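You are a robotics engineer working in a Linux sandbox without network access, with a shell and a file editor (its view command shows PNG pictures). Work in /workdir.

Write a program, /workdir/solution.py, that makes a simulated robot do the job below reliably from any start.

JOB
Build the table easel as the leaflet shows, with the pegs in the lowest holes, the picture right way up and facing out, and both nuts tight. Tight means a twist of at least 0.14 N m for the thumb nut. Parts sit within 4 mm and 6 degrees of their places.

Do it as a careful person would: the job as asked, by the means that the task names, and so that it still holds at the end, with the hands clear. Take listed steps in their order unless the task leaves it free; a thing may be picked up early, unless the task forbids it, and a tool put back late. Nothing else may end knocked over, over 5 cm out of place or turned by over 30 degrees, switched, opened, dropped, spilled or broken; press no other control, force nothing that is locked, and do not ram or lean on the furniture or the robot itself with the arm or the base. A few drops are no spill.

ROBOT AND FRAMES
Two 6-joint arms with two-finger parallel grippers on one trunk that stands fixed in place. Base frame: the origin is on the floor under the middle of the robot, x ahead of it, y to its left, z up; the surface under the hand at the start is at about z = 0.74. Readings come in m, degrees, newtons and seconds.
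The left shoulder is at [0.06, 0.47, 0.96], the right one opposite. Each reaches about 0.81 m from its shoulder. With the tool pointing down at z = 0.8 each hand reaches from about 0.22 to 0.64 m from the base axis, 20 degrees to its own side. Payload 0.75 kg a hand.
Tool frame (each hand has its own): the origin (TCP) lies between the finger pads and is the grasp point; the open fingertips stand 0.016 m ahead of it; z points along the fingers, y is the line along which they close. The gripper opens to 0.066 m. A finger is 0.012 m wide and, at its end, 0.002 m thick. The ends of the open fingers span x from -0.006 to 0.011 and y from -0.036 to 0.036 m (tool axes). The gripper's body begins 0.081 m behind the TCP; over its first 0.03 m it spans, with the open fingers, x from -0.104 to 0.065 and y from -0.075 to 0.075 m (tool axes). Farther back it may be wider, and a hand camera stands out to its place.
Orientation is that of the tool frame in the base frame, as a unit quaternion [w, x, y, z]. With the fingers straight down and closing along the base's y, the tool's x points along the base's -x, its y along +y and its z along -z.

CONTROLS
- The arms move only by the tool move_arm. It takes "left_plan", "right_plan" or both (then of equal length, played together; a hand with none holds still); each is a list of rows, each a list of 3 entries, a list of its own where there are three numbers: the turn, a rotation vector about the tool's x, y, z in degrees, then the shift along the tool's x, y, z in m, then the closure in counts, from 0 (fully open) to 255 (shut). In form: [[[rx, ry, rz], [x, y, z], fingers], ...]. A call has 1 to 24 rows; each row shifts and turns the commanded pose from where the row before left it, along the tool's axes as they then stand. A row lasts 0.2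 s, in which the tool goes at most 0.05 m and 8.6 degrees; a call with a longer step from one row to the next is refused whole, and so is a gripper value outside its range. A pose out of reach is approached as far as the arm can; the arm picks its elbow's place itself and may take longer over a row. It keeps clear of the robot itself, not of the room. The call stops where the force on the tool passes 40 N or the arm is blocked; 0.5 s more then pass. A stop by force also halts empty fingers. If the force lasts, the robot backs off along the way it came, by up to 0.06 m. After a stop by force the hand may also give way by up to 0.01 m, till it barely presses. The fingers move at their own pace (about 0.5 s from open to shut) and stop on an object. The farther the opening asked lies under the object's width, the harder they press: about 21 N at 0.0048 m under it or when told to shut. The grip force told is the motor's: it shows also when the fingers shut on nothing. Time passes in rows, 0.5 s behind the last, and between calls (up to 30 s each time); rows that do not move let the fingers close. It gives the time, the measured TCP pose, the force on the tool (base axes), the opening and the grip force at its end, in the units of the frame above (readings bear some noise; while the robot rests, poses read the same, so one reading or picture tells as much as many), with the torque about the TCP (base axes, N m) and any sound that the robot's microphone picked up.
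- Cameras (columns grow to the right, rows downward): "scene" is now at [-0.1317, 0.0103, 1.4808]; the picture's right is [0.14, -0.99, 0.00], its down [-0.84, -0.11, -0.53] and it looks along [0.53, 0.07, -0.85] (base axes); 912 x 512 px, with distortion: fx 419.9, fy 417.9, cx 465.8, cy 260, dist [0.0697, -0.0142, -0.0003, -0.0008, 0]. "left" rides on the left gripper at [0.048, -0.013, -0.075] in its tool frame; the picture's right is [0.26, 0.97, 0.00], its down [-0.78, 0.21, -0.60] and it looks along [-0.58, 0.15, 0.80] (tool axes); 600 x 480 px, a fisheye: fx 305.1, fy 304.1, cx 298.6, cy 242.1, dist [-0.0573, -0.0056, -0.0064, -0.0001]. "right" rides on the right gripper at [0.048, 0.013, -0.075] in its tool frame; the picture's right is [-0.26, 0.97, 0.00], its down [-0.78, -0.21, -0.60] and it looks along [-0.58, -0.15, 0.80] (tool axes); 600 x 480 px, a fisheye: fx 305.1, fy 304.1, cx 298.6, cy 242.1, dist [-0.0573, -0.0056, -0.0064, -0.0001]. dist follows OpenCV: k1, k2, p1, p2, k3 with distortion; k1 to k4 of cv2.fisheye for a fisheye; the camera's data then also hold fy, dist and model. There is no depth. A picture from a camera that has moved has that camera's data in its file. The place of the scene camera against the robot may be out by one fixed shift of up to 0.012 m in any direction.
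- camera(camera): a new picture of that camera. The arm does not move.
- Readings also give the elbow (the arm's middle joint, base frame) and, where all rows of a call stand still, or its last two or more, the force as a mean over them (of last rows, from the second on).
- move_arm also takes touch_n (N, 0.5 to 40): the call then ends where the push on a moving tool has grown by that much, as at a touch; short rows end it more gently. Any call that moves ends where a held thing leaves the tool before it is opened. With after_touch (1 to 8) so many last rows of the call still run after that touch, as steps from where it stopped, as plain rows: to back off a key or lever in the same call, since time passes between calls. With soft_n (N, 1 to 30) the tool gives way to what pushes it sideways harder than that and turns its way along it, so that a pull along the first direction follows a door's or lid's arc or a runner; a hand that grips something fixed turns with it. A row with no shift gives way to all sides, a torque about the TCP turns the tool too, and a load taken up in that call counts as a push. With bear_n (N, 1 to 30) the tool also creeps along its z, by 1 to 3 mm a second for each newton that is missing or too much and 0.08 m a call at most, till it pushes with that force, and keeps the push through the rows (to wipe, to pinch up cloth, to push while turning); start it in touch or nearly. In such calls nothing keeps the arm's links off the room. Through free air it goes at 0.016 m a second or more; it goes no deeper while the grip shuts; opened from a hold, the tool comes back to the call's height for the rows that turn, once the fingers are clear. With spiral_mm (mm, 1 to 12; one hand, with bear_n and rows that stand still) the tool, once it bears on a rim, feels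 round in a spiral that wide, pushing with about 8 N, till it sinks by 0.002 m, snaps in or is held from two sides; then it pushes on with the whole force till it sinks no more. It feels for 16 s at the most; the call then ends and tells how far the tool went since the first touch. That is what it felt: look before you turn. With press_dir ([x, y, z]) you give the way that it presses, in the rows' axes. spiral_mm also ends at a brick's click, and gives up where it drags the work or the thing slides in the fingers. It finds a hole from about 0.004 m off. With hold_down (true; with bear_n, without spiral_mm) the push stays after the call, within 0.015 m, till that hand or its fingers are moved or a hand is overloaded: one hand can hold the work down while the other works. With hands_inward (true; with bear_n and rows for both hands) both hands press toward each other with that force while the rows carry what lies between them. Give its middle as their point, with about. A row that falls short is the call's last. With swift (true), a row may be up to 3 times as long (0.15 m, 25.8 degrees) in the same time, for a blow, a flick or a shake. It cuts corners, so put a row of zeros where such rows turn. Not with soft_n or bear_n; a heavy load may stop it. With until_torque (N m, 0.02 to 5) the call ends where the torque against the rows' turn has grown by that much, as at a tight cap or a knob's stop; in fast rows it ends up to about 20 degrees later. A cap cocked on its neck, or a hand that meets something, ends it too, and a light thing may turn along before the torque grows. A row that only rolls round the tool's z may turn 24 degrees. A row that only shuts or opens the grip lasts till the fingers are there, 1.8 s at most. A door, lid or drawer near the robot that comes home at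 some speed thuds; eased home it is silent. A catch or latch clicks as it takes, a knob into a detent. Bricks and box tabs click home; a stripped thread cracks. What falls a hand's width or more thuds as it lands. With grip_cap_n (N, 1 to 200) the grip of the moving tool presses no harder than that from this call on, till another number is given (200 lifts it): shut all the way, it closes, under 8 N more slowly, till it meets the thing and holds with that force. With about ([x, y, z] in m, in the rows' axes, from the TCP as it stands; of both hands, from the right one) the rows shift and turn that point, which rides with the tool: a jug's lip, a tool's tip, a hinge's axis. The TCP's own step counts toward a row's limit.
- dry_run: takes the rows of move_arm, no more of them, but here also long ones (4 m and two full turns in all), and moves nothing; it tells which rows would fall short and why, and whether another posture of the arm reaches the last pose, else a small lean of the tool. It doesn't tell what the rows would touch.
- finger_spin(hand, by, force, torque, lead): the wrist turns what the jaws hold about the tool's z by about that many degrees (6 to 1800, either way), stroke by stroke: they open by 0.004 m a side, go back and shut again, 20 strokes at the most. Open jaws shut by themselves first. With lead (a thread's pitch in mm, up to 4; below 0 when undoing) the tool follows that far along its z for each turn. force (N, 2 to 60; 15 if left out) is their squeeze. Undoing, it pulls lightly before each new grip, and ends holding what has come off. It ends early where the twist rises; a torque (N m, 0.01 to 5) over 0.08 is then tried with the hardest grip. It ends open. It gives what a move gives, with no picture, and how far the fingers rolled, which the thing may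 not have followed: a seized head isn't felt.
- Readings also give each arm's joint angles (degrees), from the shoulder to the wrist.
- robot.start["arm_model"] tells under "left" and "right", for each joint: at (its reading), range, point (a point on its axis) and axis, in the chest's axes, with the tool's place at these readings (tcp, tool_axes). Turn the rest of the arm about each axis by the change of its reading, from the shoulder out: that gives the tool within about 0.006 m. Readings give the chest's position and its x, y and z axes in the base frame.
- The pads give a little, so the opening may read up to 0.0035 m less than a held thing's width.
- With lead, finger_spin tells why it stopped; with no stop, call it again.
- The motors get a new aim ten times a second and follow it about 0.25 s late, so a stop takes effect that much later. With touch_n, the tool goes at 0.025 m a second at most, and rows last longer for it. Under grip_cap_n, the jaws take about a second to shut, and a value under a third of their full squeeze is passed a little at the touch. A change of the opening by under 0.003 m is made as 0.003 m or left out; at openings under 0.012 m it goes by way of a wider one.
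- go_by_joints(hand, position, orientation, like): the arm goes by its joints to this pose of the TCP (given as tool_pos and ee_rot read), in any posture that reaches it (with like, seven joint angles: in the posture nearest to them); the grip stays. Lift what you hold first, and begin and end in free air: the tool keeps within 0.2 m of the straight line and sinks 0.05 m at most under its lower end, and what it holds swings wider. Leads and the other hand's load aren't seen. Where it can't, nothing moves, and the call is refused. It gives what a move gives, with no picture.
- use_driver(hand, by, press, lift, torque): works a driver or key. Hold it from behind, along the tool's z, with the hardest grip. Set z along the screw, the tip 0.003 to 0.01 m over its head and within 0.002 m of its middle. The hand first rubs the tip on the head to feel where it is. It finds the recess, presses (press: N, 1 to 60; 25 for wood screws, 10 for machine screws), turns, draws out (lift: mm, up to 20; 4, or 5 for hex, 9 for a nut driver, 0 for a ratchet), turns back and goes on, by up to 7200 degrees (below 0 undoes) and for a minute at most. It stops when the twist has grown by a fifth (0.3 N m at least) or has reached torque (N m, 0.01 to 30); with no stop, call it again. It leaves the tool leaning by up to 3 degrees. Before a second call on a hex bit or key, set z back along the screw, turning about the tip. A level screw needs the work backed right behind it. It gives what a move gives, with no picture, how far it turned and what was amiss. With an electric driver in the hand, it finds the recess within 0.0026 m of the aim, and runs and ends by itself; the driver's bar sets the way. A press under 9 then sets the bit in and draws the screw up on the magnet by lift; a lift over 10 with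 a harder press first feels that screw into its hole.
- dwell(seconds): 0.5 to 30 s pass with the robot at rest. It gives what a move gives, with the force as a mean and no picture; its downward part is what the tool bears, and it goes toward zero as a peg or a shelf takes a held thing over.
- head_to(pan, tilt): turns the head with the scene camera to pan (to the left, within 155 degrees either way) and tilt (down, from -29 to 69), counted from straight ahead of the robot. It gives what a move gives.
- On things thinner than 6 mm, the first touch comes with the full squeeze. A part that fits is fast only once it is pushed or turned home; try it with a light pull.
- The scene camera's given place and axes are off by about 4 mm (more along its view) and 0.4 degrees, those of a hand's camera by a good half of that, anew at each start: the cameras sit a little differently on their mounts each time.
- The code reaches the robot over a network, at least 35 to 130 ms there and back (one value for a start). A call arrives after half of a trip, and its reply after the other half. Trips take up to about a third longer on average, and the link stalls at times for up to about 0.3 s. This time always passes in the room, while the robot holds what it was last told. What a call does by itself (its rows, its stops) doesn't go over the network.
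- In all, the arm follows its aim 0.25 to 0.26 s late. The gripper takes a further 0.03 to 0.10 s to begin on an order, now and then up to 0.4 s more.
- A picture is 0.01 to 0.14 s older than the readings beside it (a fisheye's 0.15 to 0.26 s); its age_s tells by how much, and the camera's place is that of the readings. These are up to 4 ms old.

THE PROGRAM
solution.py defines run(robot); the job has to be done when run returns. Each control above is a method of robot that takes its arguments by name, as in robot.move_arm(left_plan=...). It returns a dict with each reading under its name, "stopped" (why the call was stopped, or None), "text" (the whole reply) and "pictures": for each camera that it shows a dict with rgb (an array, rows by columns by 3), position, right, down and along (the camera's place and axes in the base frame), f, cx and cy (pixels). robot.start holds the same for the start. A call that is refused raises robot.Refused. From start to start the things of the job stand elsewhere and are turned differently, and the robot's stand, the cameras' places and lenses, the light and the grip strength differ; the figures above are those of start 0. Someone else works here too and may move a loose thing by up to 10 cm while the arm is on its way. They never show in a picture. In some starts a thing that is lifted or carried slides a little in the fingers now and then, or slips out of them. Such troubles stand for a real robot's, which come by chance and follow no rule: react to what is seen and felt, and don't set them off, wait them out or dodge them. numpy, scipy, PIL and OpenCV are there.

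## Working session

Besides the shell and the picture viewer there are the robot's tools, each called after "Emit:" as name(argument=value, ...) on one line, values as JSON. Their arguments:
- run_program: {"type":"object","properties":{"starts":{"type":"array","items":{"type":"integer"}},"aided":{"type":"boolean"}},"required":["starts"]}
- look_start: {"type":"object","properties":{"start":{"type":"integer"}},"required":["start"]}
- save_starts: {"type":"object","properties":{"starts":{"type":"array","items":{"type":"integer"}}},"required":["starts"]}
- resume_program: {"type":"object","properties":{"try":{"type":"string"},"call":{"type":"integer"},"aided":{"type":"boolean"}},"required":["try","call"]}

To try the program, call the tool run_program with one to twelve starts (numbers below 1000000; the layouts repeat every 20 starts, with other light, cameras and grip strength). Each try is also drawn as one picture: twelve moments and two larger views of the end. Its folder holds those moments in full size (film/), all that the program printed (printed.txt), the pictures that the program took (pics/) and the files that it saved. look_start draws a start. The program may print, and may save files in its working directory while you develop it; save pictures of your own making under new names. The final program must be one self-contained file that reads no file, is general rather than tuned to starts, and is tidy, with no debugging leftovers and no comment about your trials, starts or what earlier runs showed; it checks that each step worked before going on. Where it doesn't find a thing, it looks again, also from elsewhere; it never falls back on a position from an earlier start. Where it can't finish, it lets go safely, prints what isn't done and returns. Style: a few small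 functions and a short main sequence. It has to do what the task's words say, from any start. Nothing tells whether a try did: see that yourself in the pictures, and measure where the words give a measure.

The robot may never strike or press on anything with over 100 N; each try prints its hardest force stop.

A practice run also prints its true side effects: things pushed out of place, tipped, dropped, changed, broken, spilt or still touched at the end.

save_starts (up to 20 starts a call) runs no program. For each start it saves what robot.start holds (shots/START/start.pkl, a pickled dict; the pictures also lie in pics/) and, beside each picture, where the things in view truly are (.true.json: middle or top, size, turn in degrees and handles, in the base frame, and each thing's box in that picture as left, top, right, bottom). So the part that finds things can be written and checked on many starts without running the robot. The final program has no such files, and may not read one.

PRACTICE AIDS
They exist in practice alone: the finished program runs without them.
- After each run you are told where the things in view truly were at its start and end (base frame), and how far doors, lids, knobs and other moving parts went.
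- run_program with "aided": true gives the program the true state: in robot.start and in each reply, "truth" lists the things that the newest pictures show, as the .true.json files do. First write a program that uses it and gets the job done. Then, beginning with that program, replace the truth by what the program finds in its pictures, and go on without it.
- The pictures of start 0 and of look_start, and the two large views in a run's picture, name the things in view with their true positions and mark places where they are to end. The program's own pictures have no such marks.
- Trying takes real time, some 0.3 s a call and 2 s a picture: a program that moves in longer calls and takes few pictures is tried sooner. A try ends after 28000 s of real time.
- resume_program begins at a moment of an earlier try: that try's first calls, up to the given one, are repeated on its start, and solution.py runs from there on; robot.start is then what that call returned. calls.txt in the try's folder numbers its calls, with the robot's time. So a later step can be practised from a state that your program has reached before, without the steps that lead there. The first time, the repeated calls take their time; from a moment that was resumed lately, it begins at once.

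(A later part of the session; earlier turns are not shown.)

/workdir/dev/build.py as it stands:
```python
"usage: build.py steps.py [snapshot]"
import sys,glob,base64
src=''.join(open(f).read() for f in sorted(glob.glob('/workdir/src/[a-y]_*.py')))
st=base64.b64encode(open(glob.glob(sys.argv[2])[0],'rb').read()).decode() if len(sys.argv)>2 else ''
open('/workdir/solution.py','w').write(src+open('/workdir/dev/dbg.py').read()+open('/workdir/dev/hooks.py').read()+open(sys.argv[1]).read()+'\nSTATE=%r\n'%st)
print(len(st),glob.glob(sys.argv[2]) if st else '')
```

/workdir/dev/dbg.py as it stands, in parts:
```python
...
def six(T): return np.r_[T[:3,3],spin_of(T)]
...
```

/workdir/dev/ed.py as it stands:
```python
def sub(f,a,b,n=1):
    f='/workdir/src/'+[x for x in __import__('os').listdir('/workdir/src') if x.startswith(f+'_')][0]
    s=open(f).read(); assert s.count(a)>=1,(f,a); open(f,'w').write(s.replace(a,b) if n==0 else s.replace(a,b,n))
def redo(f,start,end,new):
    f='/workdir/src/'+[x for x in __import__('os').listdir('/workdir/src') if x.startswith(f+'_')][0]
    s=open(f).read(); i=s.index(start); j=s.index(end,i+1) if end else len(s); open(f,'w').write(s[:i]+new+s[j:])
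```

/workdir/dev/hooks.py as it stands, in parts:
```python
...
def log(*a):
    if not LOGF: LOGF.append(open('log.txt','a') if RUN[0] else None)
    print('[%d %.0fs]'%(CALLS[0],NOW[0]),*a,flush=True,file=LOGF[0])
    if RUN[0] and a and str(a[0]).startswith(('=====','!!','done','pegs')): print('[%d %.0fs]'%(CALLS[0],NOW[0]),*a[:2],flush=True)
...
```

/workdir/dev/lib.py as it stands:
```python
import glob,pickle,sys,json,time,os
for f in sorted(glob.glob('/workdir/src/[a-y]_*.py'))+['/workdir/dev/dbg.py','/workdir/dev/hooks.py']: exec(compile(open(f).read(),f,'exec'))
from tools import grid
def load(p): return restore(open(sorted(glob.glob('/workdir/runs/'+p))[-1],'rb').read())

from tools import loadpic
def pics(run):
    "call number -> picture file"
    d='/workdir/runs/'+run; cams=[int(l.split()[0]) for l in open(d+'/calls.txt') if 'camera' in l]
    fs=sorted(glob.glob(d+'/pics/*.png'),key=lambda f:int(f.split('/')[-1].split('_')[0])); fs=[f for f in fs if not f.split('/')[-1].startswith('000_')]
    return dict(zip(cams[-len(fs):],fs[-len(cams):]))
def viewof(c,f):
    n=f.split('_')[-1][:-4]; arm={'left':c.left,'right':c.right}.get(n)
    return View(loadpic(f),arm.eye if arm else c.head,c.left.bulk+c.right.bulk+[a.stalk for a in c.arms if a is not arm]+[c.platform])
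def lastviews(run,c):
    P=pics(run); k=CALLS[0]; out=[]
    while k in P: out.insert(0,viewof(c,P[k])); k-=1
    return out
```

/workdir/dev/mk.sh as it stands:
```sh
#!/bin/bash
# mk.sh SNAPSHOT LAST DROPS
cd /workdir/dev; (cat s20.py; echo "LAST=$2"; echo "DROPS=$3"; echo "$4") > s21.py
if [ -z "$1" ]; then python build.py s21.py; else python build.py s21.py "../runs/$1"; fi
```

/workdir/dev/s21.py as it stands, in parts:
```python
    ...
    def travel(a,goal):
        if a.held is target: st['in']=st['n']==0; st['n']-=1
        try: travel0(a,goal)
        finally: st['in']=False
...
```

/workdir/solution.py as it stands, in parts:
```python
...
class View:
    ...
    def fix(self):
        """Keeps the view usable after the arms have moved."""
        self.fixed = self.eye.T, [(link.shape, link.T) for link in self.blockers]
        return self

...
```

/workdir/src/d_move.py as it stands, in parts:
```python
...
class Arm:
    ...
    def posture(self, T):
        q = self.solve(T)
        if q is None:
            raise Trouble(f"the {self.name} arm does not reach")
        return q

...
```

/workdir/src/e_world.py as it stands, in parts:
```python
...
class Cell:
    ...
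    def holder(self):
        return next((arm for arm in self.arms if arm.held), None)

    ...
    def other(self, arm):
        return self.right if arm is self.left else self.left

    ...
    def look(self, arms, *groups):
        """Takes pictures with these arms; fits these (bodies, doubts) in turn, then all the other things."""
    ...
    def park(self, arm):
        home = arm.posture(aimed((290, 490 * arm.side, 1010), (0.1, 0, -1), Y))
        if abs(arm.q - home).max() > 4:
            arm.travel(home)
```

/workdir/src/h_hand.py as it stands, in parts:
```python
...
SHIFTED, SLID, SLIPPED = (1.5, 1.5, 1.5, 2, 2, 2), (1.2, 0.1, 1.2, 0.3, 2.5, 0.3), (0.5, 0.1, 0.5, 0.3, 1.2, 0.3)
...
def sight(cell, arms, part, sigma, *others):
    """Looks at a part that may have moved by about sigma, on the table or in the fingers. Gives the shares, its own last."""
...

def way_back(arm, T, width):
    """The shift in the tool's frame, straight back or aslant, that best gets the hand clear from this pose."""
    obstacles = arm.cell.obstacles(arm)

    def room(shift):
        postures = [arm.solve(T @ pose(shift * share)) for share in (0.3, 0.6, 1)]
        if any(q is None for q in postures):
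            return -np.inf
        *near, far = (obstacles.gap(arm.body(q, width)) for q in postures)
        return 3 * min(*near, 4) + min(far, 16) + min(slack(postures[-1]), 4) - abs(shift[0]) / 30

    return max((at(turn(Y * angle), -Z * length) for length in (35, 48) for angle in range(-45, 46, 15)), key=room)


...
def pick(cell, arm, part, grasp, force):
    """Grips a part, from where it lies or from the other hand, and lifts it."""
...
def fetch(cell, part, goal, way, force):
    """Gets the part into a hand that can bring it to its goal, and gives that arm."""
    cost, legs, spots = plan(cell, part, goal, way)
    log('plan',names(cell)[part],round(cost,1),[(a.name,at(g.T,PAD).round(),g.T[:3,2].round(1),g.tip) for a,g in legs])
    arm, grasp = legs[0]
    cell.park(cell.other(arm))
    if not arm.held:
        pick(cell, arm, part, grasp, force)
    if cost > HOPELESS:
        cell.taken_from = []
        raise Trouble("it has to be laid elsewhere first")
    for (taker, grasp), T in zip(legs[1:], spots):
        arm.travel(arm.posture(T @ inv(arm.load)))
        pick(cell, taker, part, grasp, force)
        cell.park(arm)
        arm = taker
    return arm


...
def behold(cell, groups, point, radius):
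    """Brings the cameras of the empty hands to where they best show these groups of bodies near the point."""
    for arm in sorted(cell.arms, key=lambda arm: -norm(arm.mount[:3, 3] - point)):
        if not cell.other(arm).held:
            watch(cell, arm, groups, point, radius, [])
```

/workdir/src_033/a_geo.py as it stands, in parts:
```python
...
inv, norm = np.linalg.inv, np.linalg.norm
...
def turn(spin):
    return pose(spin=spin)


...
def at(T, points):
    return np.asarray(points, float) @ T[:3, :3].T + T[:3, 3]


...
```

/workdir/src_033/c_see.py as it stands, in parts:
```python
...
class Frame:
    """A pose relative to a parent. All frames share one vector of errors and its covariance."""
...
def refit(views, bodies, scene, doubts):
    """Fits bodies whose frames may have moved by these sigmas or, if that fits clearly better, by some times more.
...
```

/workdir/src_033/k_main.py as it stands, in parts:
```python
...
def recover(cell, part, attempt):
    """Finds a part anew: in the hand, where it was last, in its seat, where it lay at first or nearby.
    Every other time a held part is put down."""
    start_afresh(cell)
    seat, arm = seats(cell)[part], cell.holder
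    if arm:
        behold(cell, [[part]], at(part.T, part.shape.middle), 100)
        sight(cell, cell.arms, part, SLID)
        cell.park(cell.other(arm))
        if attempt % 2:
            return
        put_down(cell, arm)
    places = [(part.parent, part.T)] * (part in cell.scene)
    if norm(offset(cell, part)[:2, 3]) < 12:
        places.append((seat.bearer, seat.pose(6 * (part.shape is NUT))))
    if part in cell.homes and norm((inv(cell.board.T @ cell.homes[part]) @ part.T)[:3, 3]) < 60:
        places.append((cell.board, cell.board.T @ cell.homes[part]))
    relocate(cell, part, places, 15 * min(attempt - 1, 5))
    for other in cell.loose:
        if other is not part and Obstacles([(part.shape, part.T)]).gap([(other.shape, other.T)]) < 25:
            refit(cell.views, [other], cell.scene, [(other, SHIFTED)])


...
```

```bash
cd /workdir; grep -v "truth" runs/035_start30/log.txt | cut -c1-200 | sed -n 8,60p; cat dev/lk.py
```

```text
[486 0s] plan canvas 6.3 [('right', array([  0., -77., 111.]), array([-0. ,  0.9, -0.5]), 0)]
[487 790s] ===== drop [ 210.77 -227.77  140.43    6.44    0.28  -13.69] of 41
[488 791s] !! None ['heard: thud']
[491 794s] TROUBLE it slipped
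[501 809s] look ['r'] 
[506 819s] look ['r'] 
[506 819s] meadow [np.float64(-1.1), 0.4, np.float64(1.1), 0.4]
[506 819s] locate canvas 0.77 [ 239.92 -274.26   18.19   18.56   91.6    -3.37]
[506 819s] plan canvas 56.3 [('right', array([  0., -37.,  17.]), array([ 0. , -0.4,  0.9]), -46), ('left', array([  0.,  76., 111.]), array([ 0. , -1. , -0.3]), 0)]
[512 851s] look ['r'] canvas 0.96
[516 855s] look ['r'] canvas 0.96
[524 866s] look ['r'] canvas 0.89
[535 892s] look ['l', 'r'] canvas 0.81
[539 896s] look ['l', 'r'] canvas 0.64
[551 908s] look ['l', 'r'] canvas 0.38
[551 908s] TROUBLE it is not where it was
[563 932s] look ['l', 'r'] canvas 0.22
[563 932s] TROUBLE it is not where it was
[576 961s] look ['l', 'r'] canvas 0.19
[576 961s] TROUBLE it is not where it was
[589 989s] look ['l', 'r'] canvas 0.19
[589 989s] TROUBLE it is not where it was
[602 1016s] look ['l', 'r'] canvas 0.22
[602 1016s] TROUBLE it is not where it was
[615 1043s] look ['l', 'r'] canvas 0.30
[615 1043s] TROUBLE it is not where it was
[629 1077s] look ['l', 'r'] canvas 0.27
[629 1077s] TROUBLE it is not where it was
[643 1109s] look ['l', 'r'] canvas 0.26
[643 1109s] TROUBLE it is not where it was
[656 1140s] look ['l', 'r'] canvas 0.20
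[656 1140s] TROUBLE it is not where it was
[669 1168s] look ['l', 'r'] canvas 0.27
[669 1168s] TROUBLE it is not where it was
[683 1198s] look ['l', 'r'] canvas 0.21
[683 1198s] TROUBLE it is not where it was
[683 1198s] GAVE UP the canvas could not be put in
[690 1220s] !! stopped in row 14 (left hand): the held thing left the tool; the commanded pose is now the measured one ['stopped in row 14 (left hand): the held thing left the tool; the commanded pose
[691 1221s] !! None ['heard: thud, thud']
[694 1228s]   end pot [-0.16  1.01 -0.11  1.03 -1.12  0.14]
[694 1228s]   end up0 [-0.39 -0.5  -0.3  -0.01  0.13  0.08]
[694 1228s]   end up1 [ 0.34 -0.15 -0.95 -0.06  0.13 -0.15]
[694 1228s]   end peg0 [-0.39  0.13  1.28 -0.28 -1.16 -1.13]
[694 1228s]   end peg1 [-0.36  0.17  0.46  1.26 -2.23 -0.25]
[694 1228s]   end ledge [ 0.38 -0.48  0.51 -0.08 -3.33  0.06]
[694 1228s]   end canvas [-149.07  -62.55   50.18    5.53   83.13   54.41]
[694 1228s]   end clamp [ -44.47 -264.62 -228.46   -0.03   -8.36   -0.02]
[694 1228s]   end rail [  21.37 -218.58 -252.84  -14.26    8.17  169.76]
[694 1228s]   end nut0 [-166.87  385.44 -301.6    -1.07   -8.6    -0.41]
[694 1228s]   end nut1 [-110.3   331.16 -292.18   -0.92   -8.16    0.12]
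[695 1228s] done Mon Dec 28 21:13:17 2026
import cv2,sys,numpy as np
from tools import grid
run=sys.argv[1]; s=float(sys.argv[2])
ims=[]
for k in map(int,sys.argv[3:]):
    im=cv2.imread('/workdir/runs/%s/look_%04d.jpg'%(run,k))
    for j in range(im.shape[1]//900):
        i=cv2.resize(im[:,j*900:j*900+900],None,fx=s,fy=s,interpolation=cv2.INTER_AREA); cv2.putText(i,str(k),(4,20),0,.7,(0,255,0),2); ims.append(i)
cv2.imwrite('/workdir/v/a.png',grid(ims,max(1,int(1850/ims[0].shape[1]))))
```

```bash
cd /workdir/dev; python lk.py 035_start30 0.68 516 524 535 539 551 563
```

```text
(no output)
```

View /workdir/v/a.png

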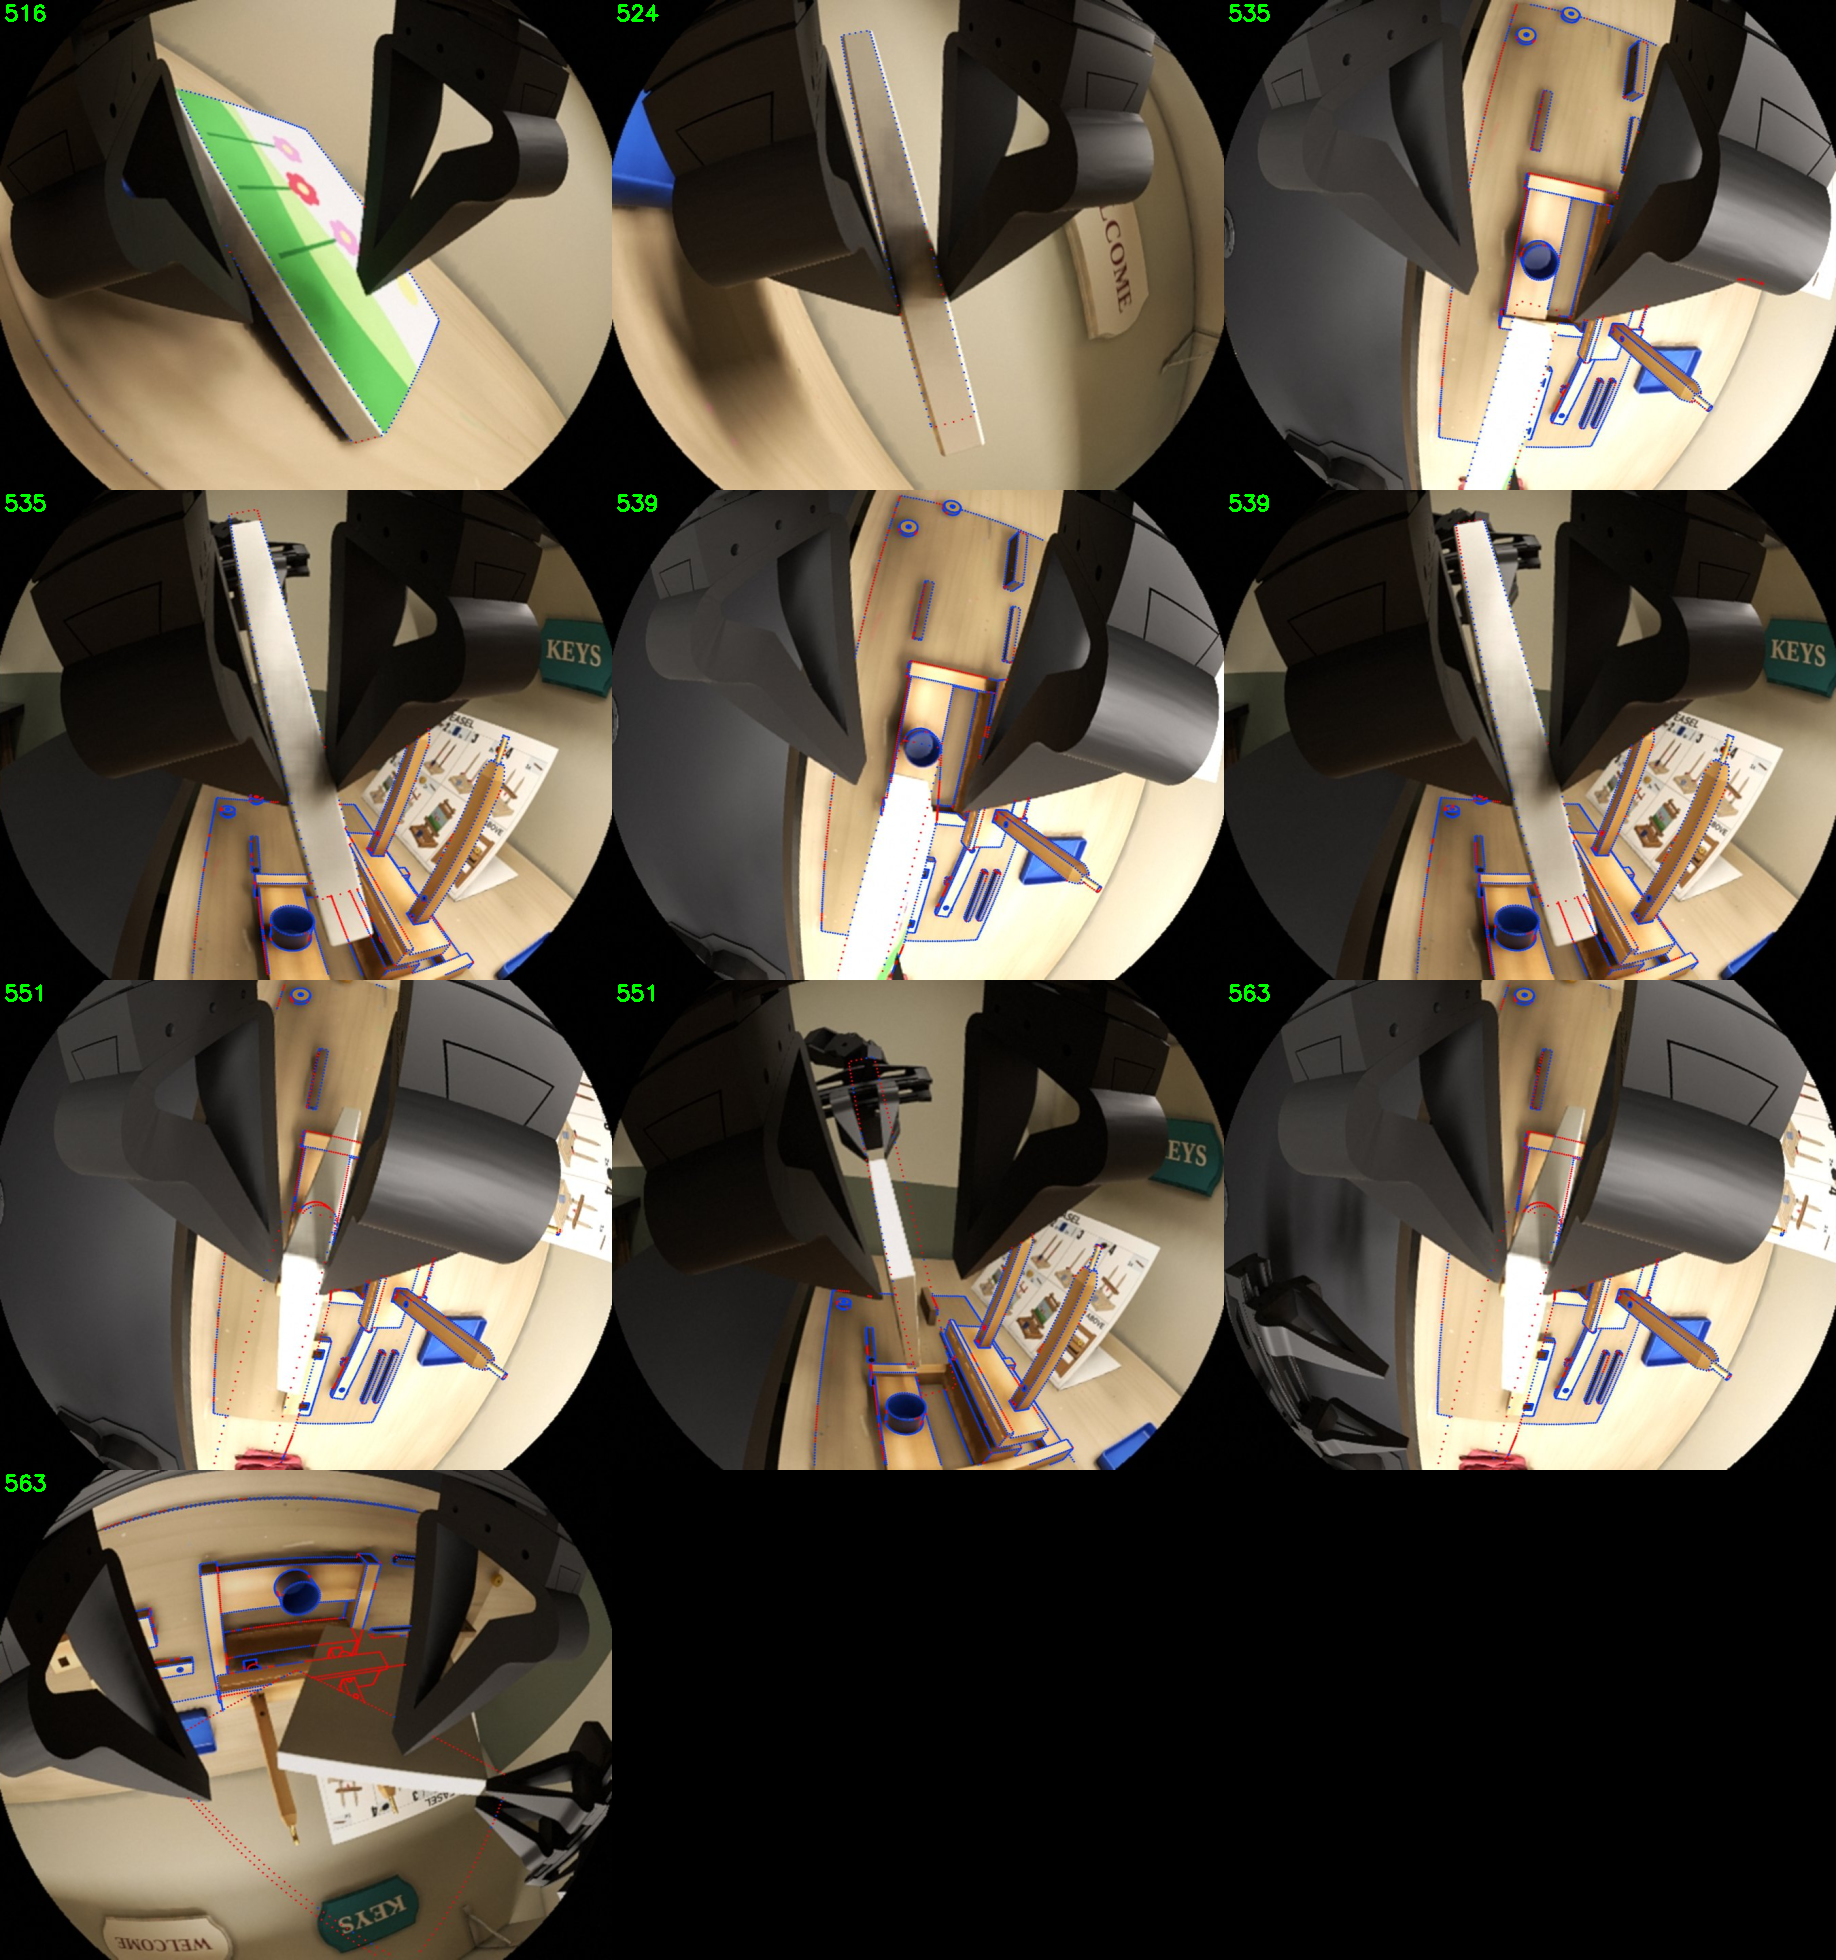

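```bash
cd /workdir/dev; export OMP_NUM_THREADS=1; cat > e23.py <<'E'
from ed import *
sub('h','''def way_back(''','''def inspect(cell, part):
    """Looks at a held part from the side, too. If it does not match, it may have swung far round between the pads."""
    held, sigma = part.nominal, np.multiply(SLID, 2)

    def match(angle):
        part.nominal, known = turn(Y * angle) @ held, (Frame.error.copy(), Frame.cov.copy())
        share = refit(cell.views, [part], cell.scene, [(part.parent, sigma)])
        Frame.error, Frame.cov = known
        log('  swung',angle,round(share,2))
        return share - abs(angle) / 600

    behold(cell, [[part]], at(part.T, part.shape.middle), 100)
    if cell.look(cell.arms, ([part], [(part.parent, sigma)]))[0] < (0.4 if part.shape.black else 0.65):
        part.nominal = turn(Y * max(range(-90, 91, 30), key=match)) @ held
        sight(cell, cell.arms, part, sigma)


def way_back(''')
sub('h','''        arm.travel(arm.posture(T @ inv(arm.load)))
        pick(''','''        arm.travel(arm.posture(T @ inv(arm.load)))
        if part is cell.canvas:
            inspect(cell, part)
        pick(''')
sub('k','''        behold(cell, [[part]], at(part.T, part.shape.middle), 100)
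        sight(cell, cell.arms, part, SLID)
        cell.park(cell.other(arm))''','''        inspect(cell, part)
        cell.park(cell.other(arm))''')
E
python e23.py; cat > z43.py <<'E'
from lib import *
run=sys.argv[1]; k=int(sys.argv[2])
c=load('%s/pre_%04d.pkl'%(run,k)); CALLS[0]+=2
P=pics(run); 
off=486
d='/workdir/runs/'+run; print(list(P.items())[:3], k)
c.views=[viewof(c,P[j]).fix() for j in (k+1,k+2)]
part=c.holder.held; held=part.nominal; sigma=np.multiply(SLID,2)
for angle in range(-90,91,30):
    part.nominal,known=turn(Y*angle)@held,(Frame.error.copy(),Frame.cov.copy()); t=time.time()
    share=refit(c.views,[part],c.scene,[(part.parent,sigma)]); print(angle,round(share,2),six(part.parent.offset),round(time.time()-t,1))
    Frame.error,Frame.cov=known
E
ls ../runs/035_start30 | grep pre_ | head -12 | tr '\n' ' '; for k in 561 574; do python z43.py 035_start30 $k; done
```

```text
pre_0500.pkl pre_0505.pkl pre_0511.pkl pre_0515.pkl pre_0523.pkl pre_0533.pkl pre_0537.pkl pre_0549.pkl pre_0561.pkl pre_0574.pkl pre_0587.pkl pre_0600.pkl [(486, '/workdir/runs/035_start30/pics/533_right.png'), (491, '/workdir/runs/035_start30/pics/538_scene.png'), (496, '/workdir/runs/035_start30/pics/543_scene.png')] 561
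-90 0.87 [-9.01  0.01 18.68 -1.19 30.51 -2.09] 0.6
-60 0.88 [-9.05 -0.04 18.73 -1.71  0.54 -1.69] 0.4
-30 0.84 [ -9.37  -0.31  18.76  -2.38 -29.34  -1.23] 0.4
0 0.22 [0. 0. 0. 0. 0. 0.] 0.5
30 0.45 [ 9.2  -0.38 -2.17 -1.01  0.47  0.09] 0.5
60 0.29 [0. 0. 0. 0. 0. 0.] 0.4
90 0.45 [0. 0. 0. 0. 0. 0.] 0.4
[(486, '/workdir/runs/035_start30/pics/533_right.png'), (491, '/workdir/runs/035_start30/pics/538_scene.png'), (496, '/workdir/runs/035_start30/pics/543_scene.png')] 574
-90 0.89 [-9.88 -0.02 18.92 -1.3  29.94 -2.07] 0.6
-60 0.91 [-9.95  0.03 18.93 -1.72 -0.04 -1.66] 0.4
-30 0.37 [0. 0. 0. 0. 0. 0.] 0.6
0 0.21 [0. 0. 0. 0. 0. 0.] 0.5
30 0.43 [0. 0. 0. 0. 0. 0.] 0.5
60 0.28 [0. 0. 0. 0. 0. 0.] 0.4
90 0.21 [0. 0. 0. 0. 0. 0.] 0.3
```

```bash
cd /workdir/dev; export OMP_NUM_THREADS=1; ./mk.sh 032_start30/snap_486_held.pkl 7 "[('canvas',6,0)]"
```

```text
448880 ['../runs/032_start30/snap_486_held.pkl']
```

Emit:
resume_program(try="032_start30", call=486, aided=true)

```text
start 30: the program ran to its end; ended at 951 s after 94 calls; force stops 0; side effects: none; picture: runs/036_start30/film.png
truly, at the start (base frame, m): easel upright middle [0.378, 0.215, 0.769], turned -90.0 degrees; ledge peg middle [0.428, 0.393, 0.777], turned -90.0 degrees; easel upright middle [0.378, 0.265, 0.769], turned -90.0 degrees; ledge peg middle [0.428, 0.337, 0.777], turned -90.0 degrees; canvas ledge middle [0.293, -0.215, 0.761], turned -90.0 degrees; flower canvas middle [0.514, -0.215, 0.812], turned -90.0 degrees; canvas clamp bar middle [0.377, -0.215, 0.762], turned -90.0 degrees; easel head rail middle [0.452, -0.168, 0.763], turned 81.0 degrees; blue dipper pot middle [0.519, 0.387, 0.772], turned 41.0 degrees; thumb nut middle [0.258, 0.373, 0.756], turned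 131.0 degrees; thumb nut middle [0.317, 0.44, 0.756], turned -170.0 degrees; easel base middle [0.419, 0.05, 0.776], turned -90.0 degrees; easel work board middle [0.389, 0.05, 0.764], turned -90.0 degrees; blue tray middle [0.649, -0.135, 0.752], turned -90.0 degrees; easel leaflet middle [0.694, 0.304, 0.873], turned -87.0 degrees
truly, at the end (base frame, m): easel upright middle [0.451, -0.01, 0.898], turned 90.0 degrees; easel upright middle [0.45, 0.11, 0.898], turned 90.0 degrees; ledge peg middle [0.436, -0.011, 0.83], turned -85.0 degrees; canvas ledge middle [0.433, 0.05, 0.85], turned -90.0 degrees; flower canvas middle [0.434, 0.05, 0.918], turned -89.0 degrees; canvas clamp bar middle [0.378, -0.215, 0.762], turned -90.0 degrees; easel head rail middle [0.452, -0.168, 0.763], turned 81.0 degrees; blue dipper pot middle [0.34, 0.049, 0.779], turned -48.0 degrees; thumb nut middle [0.258, 0.373, 0.756], turned 131.0 degrees; thumb nut middle [0.317, 0.44, 0.756], turned -170.0 degrees; painted red t-shirt middle [0.377, -0.566, 0.772], its own corners (two of the hem, then the upper outer ends) [[0.298, -0.57, 0.741], [0.37, -0.562, 0.741], [0.426, -0.664, 0.741], [0.322, -0.489, 0.741]], the middle of its top edge [0.461, -0.588, 0.745], 21% lying open; fabric paint middle [0.374, -0.86, 0.831], turned -90.0 degrees
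[486 0s] ===== pot
[486 0s] ===== up0
[486 0s] ===== up1
[486 0s] ===== peg0
[486 0s] ===== peg1
[486 0s] ===== ledge
[486 0s] ===== canvas
[487 790s] ===== drop [ 212.21 -228.01  142.3     6.48    0.1   -14.01]
[488 791s] !! None
Trouble with the canvas: it slipped.
Not done: the clamp bar is not in its place.
Not done: the head rail is not in its place.
Not done: a thumb nut is not in its place.
Not done: a thumb nut is not in its place.
[580 951s] done Mon Dec 28 21:37:45 2026
```

```bash
cd /workdir; grep -v "truth" runs/036_start30/log.txt | cut -c1-170 | sed -n 8,42p; cd dev; export OMP_NUM_THREADS=1; ./mk.sh 032_start30/snap_486_held.pkl 7 "[('canvas',3,0)]"
```

```text
[486 0s] plan canvas 6.3 [('right', array([  0., -77., 111.]), array([-0. ,  0.9, -0.5]), 0)]
[487 790s] ===== drop [ 212.21 -228.01  142.3     6.48    0.1   -14.01] of 41
[488 791s] !! None ['heard: thud']
[491 794s] TROUBLE it slipped
[503 819s] look ['r'] 
[509 834s] look ['r'] 
[509 834s] meadow [np.float64(-0.0), 0.4, np.float64(0.0), 0.4]
[509 834s] locate canvas 0.81 [ 221.68 -274.21   24.25  -13.25  -90.68  -13.17]
[509 834s] plan canvas 46.3 [('right', array([  0., -72.,  63.]), array([0., 1., 0.]), -38)]
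[515 864s] look ['r'] canvas 0.74
[519 869s] look ['r'] canvas 0.76
[526 879s] look ['r'] canvas 0.84
[538 903s] look ['l', 'r'] base 0.92 easel 0.94 up0 0.94 up1 0.95 canvas 0.85
[538 903s]    seen 40.5 [-17.52  -1.54] [-0.69  0.58  0.27] base [31.14 -1.13  0.35]
[543 908s] look ['l', 'r'] base 0.91 easel 0.93 up0 0.89 up1 0.92 canvas 0.67
[543 908s]    seen 13.8 [-1.12 -1.04] [-0.35  0.09  0.41] base [31.29 -1.39  0.39]
[549 915s]    at 11.4 [0.66 0.25]
[550 915s]    fk 1.0 [-0.35  0.03]
[553 916s] look ['l', 'r'] base 0.89 easel 0.93 up0 0.74 up1 0.73 canvas 0.77
[553 916s]    seen 1.8 [0.48 0.02] [-0.01  0.42 -0.16] base [31.19 -1.36  0.35]
[559 921s] look ['l', 'r'] base 0.90 easel 0.94 up0 0.90 up1 0.91 canvas 0.65
[559 921s]    seen 2.2 [-1.18 -1.56] [-0.36  0.07  0.01] base [31.15 -1.36  0.41]
[563 926s]    fk 0.3 [-0.16  0.42]
[566 927s] look ['l', 'r'] base 0.88 easel 0.90 up0 0.87 up1 0.89 canvas 0.64
[566 927s]    seen 0.4 [-1.25 -0.27] [-0.15  0.44  0.44] base [31.17 -1.26  0.4 ]
[571 933s] look ['l', 'r'] base 0.89 easel 0.92 up0 0.88 up1 0.86 canvas 0.70
[571 933s] final 0.1 [-0.8  -0.26  0.  ] [-0.5   0.37  0.44] base [31.21 -1.34  0.14  0.07  0.04  0.38]
[579 951s]   end pot [-0.04  1.15 -0.15  0.31 -0.48  0.16]
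[579 951s]   end up0 [-0.15 -0.56  0.06 -0.14  0.15 -0.04]
[579 951s]   end up1 [ 0.02 -0.29 -0.49 -0.36  0.07 -0.  ]
[579 951s]   end peg0 [-0.56  0.31  1.28 -0.26 -1.27 -1.15]
[579 951s]   end peg1 [-0.53  0.2   1.69  1.41 -2.14 -0.24]
[579 951s]   end ledge [ 0.38  0.19 -0.39  0.08 -3.67  0.15]
[579 951s]   end canvas [-1.5   0.3   0.03 -0.49  2.97  0.45]
[579 951s]   end clamp [ -46.34 -263.32 -229.84    0.15   -8.32   -0.51]
448880 ['../runs/032_start30/snap_486_held.pkl']
```

Emit:
resume_program(try="032_start30", call=486, aided=true)

```text
start 30: the program ran to its end; ended at 1034 s after 128 calls; force stops 0; side effects: none; picture: runs/037_start30/film.png
truly, at the start (base frame, m): easel upright middle [0.378, 0.215, 0.769], turned -90.0 degrees; ledge peg middle [0.428, 0.393, 0.777], turned -90.0 degrees; easel upright middle [0.378, 0.265, 0.769], turned -90.0 degrees; ledge peg middle [0.428, 0.337, 0.777], turned -90.0 degrees; canvas ledge middle [0.293, -0.215, 0.761], turned -90.0 degrees; flower canvas middle [0.514, -0.215, 0.812], turned -90.0 degrees; canvas clamp bar middle [0.377, -0.215, 0.762], turned -90.0 degrees; easel head rail middle [0.452, -0.168, 0.763], turned 81.0 degrees; blue dipper pot middle [0.519, 0.387, 0.772], turned 41.0 degrees; thumb nut middle [0.258, 0.373, 0.756], turned 131.0 degrees; thumb nut middle [0.317, 0.44, 0.756], turned -170.0 degrees; easel base middle [0.419, 0.05, 0.776], turned -90.0 degrees; easel work board middle [0.389, 0.05, 0.764], turned -90.0 degrees; blue tray middle [0.649, -0.135, 0.752], turned -90.0 degrees; easel leaflet middle [0.694, 0.304, 0.873], turned -87.0 degrees
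truly, at the end (base frame, m): easel upright middle [0.451, -0.01, 0.898], turned 90.0 degrees; easel upright middle [0.45, 0.11, 0.898], turned 90.0 degrees; ledge peg middle [0.436, -0.011, 0.83], turned -84.0 degrees; canvas ledge middle [0.433, 0.049, 0.85], turned -90.0 degrees; flower canvas middle [0.435, 0.049, 0.918], turned -90.0 degrees; canvas clamp bar middle [0.377, -0.215, 0.762], turned -90.0 degrees; easel head rail middle [0.452, -0.168, 0.763], turned 81.0 degrees; blue dipper pot middle [0.34, 0.049, 0.779], turned -48.0 degrees; thumb nut middle [0.258, 0.373, 0.756], turned 131.0 degrees; thumb nut middle [0.317, 0.44, 0.756], turned -170.0 degrees; painted red t-shirt middle [0.377, -0.566, 0.772], its own corners (two of the hem, then the upper outer ends) [[0.298, -0.57, 0.741], [0.37, -0.562, 0.741], [0.426, -0.664, 0.741], [0.322, -0.489, 0.741]], the middle of its top edge [0.461, -0.588, 0.745], 21% lying open; fabric paint middle [0.374, -0.86, 0.831], turned -90.0 degrees
[486 0s] ===== pot
[486 0s] ===== up0
[486 0s] ===== up1
[486 0s] ===== peg0
[486 0s] ===== peg1
[486 0s] ===== ledge
[486 0s] ===== canvas
[487 790s] ===== drop [ 161.22 -251.82   71.61    1.43   -0.24   -5.01]
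Trouble with the canvas: it slipped.
Not done: the clamp bar is not in its place.
Not done: the head rail is not in its place.
Not done: a thumb nut is not in its place.
Not done: a thumb nut is not in its place.
[614 1034s] done Mon Dec 28 21:43:22 2026
```

```bash
cd /workdir; grep -E "drop|locate|meadow|plan|TROUBLE|swung|final|Not done" runs/037_start30/log.txt | cut -c1-190; grep -c "picture does not" runs/03[67]_start30/printed.txt; cd dev; export OMP_NUM_THREADS=1; ./mk.sh 032_start30/snap_486_held.pkl 7 "[('canvas',10,0)]"
```

```text
[486 0s] plan canvas 6.3 [('right', array([  0., -77., 111.]), array([-0. ,  0.9, -0.5]), 0)]
[487 790s] ===== drop [ 161.22 -251.82   71.61    1.43   -0.24   -5.01] of 41
[491 793s] TROUBLE it slipped
[505 814s] locate canvas 0.66 [ 242.11 -226.56  -18.45   17.67   23.77  116.36]
[510 840s] meadow [np.float64(0.94), 0.4, np.float64(-0.94), 0.4]
[510 840s] locate canvas 0.71 [ 163.23 -269.68   15.87    2.72   88.53   15.86]
[510 840s] plan canvas 55.4 [('right', array([ 0., 68., 17.]), array([ 0. , -0.4,  0.9]), 46), ('left', array([  0.,  77., 110.]), array([ 0. , -0.8, -0.6]), 0)]
[606 1017s] final -0.0 [ 0.78  0.17 -0.  ] [ 0.28 -0.04 -0.01] base [31.45 -1.16  0.13  0.06  0.02  0.3 ]
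runs/036_start30/printed.txt:0
runs/037_start30/printed.txt:0
448880 ['../runs/032_start30/snap_486_held.pkl']
```

Emit:
resume_program(try="032_start30", call=486, aided=true)

```text
start 30: the program ran to its end; ended at 994 s after 127 calls; force stops 0; side effects: none; picture: runs/038_start30/film.png
truly, at the start (base frame, m): easel upright middle [0.378, 0.215, 0.769], turned -90.0 degrees; ledge peg middle [0.428, 0.393, 0.777], turned -90.0 degrees; easel upright middle [0.378, 0.265, 0.769], turned -90.0 degrees; ledge peg middle [0.428, 0.337, 0.777], turned -90.0 degrees; canvas ledge middle [0.293, -0.215, 0.761], turned -90.0 degrees; flower canvas middle [0.514, -0.215, 0.812], turned -90.0 degrees; canvas clamp bar middle [0.377, -0.215, 0.762], turned -90.0 degrees; easel head rail middle [0.452, -0.168, 0.763], turned 81.0 degrees; blue dipper pot middle [0.519, 0.387, 0.772], turned 41.0 degrees; thumb nut middle [0.258, 0.373, 0.756], turned 131.0 degrees; thumb nut middle [0.317, 0.44, 0.756], turned -170.0 degrees; easel base middle [0.419, 0.05, 0.776], turned -90.0 degrees; easel work board middle [0.389, 0.05, 0.764], turned -90.0 degrees; blue tray middle [0.649, -0.135, 0.752], turned -90.0 degrees; easel leaflet middle [0.694, 0.304, 0.873], turned -87.0 degrees
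truly, at the end (base frame, m): easel upright middle [0.451, -0.01, 0.898], turned 90.0 degrees; easel upright middle [0.45, 0.11, 0.898], turned 90.0 degrees; ledge peg middle [0.435, -0.011, 0.83], turned -85.0 degrees; canvas ledge middle [0.433, 0.049, 0.85], turned -90.0 degrees; flower canvas middle [0.434, 0.049, 0.918], turned -90.0 degrees; canvas clamp bar middle [0.377, -0.215, 0.762], turned -90.0 degrees; easel head rail middle [0.452, -0.168, 0.763], turned 81.0 degrees; blue dipper pot middle [0.34, 0.049, 0.779], turned -48.0 degrees; thumb nut middle [0.258, 0.373, 0.756], turned 131.0 degrees; thumb nut middle [0.317, 0.44, 0.756], turned -170.0 degrees; painted red t-shirt middle [0.377, -0.566, 0.772], its own corners (two of the hem, then the upper outer ends) [[0.298, -0.57, 0.741], [0.37, -0.562, 0.741], [0.426, -0.664, 0.741], [0.322, -0.489, 0.741]], the middle of its top edge [0.461, -0.588, 0.745], 21% lying open; fabric paint middle [0.374, -0.86, 0.831], turned -90.0 degrees
[486 0s] ===== pot
[486 0s] ===== up0
[486 0s] ===== up1
[486 0s] ===== peg0
[486 0s] ===== peg1
[486 0s] ===== ledge
[486 0s] ===== canvas
[487 791s] ===== drop [ 256.49 -191.52  255.53   16.77    2.85  -23.2 ]
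[488 792s] !! None
Trouble with the canvas: it slipped.
Not done: the clamp bar is not in its place.
Not done: the head rail is not in its place.
Not done: a thumb nut is not in its place.
Not done: a thumb nut is not in its place.
[613 994s] done Mon Dec 28 21:48:01 2026
```

```bash
cd /workdir; grep -E "drop|locate|meadow|plan|TROUBLE|swung|final|Not done" runs/038_start30/log.txt | cut -c1-190; cd dev; python - <<'E'
import cv2,glob,numpy as np
ims=[]
for r in ('036','037','038'):
    f=sorted(glob.glob('/workdir/runs/%s_start30/pics/*scene.png'%r),key=lambda f:int(f.split('/')[-1].split('_')[0]))
    ims.append(np.vstack([cv2.resize(cv2.imread(x)[100:330,380:680],None,fx=2,fy=2,interpolation=cv2.INTER_CUBIC) for x in (f[-2],f[-1])]))
cv2.imwrite('/workdir/v/a.png',np.hstack(ims))
E
```

```text
[486 0s] plan canvas 6.3 [('right', array([  0., -77., 111.]), array([-0. ,  0.9, -0.5]), 0)]
[487 791s] ===== drop [ 256.49 -191.52  255.53   16.77    2.85  -23.2 ] of 41
[491 795s] TROUBLE it slipped
[506 820s] meadow [np.float64(-1.22), 0.4, np.float64(1.22), 0.4]
[506 820s] locate canvas 0.87 [ 311.97 -238.38   26.65   -0.26  103.51    0.41]
[506 820s] plan canvas 48.1 [('right', array([  0., -70.,  17.]), array([0., 0., 1.]), -30), ('left', array([  0.,  76., 111.]), array([ 0. , -1. , -0.3]), 0)]
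[605 975s] final -0.1 [ 0.08  0.42 -0.  ] [ 0.27  0.03 -0.21] base [31.21 -0.51  0.1   0.06  0.03  0.39]
```

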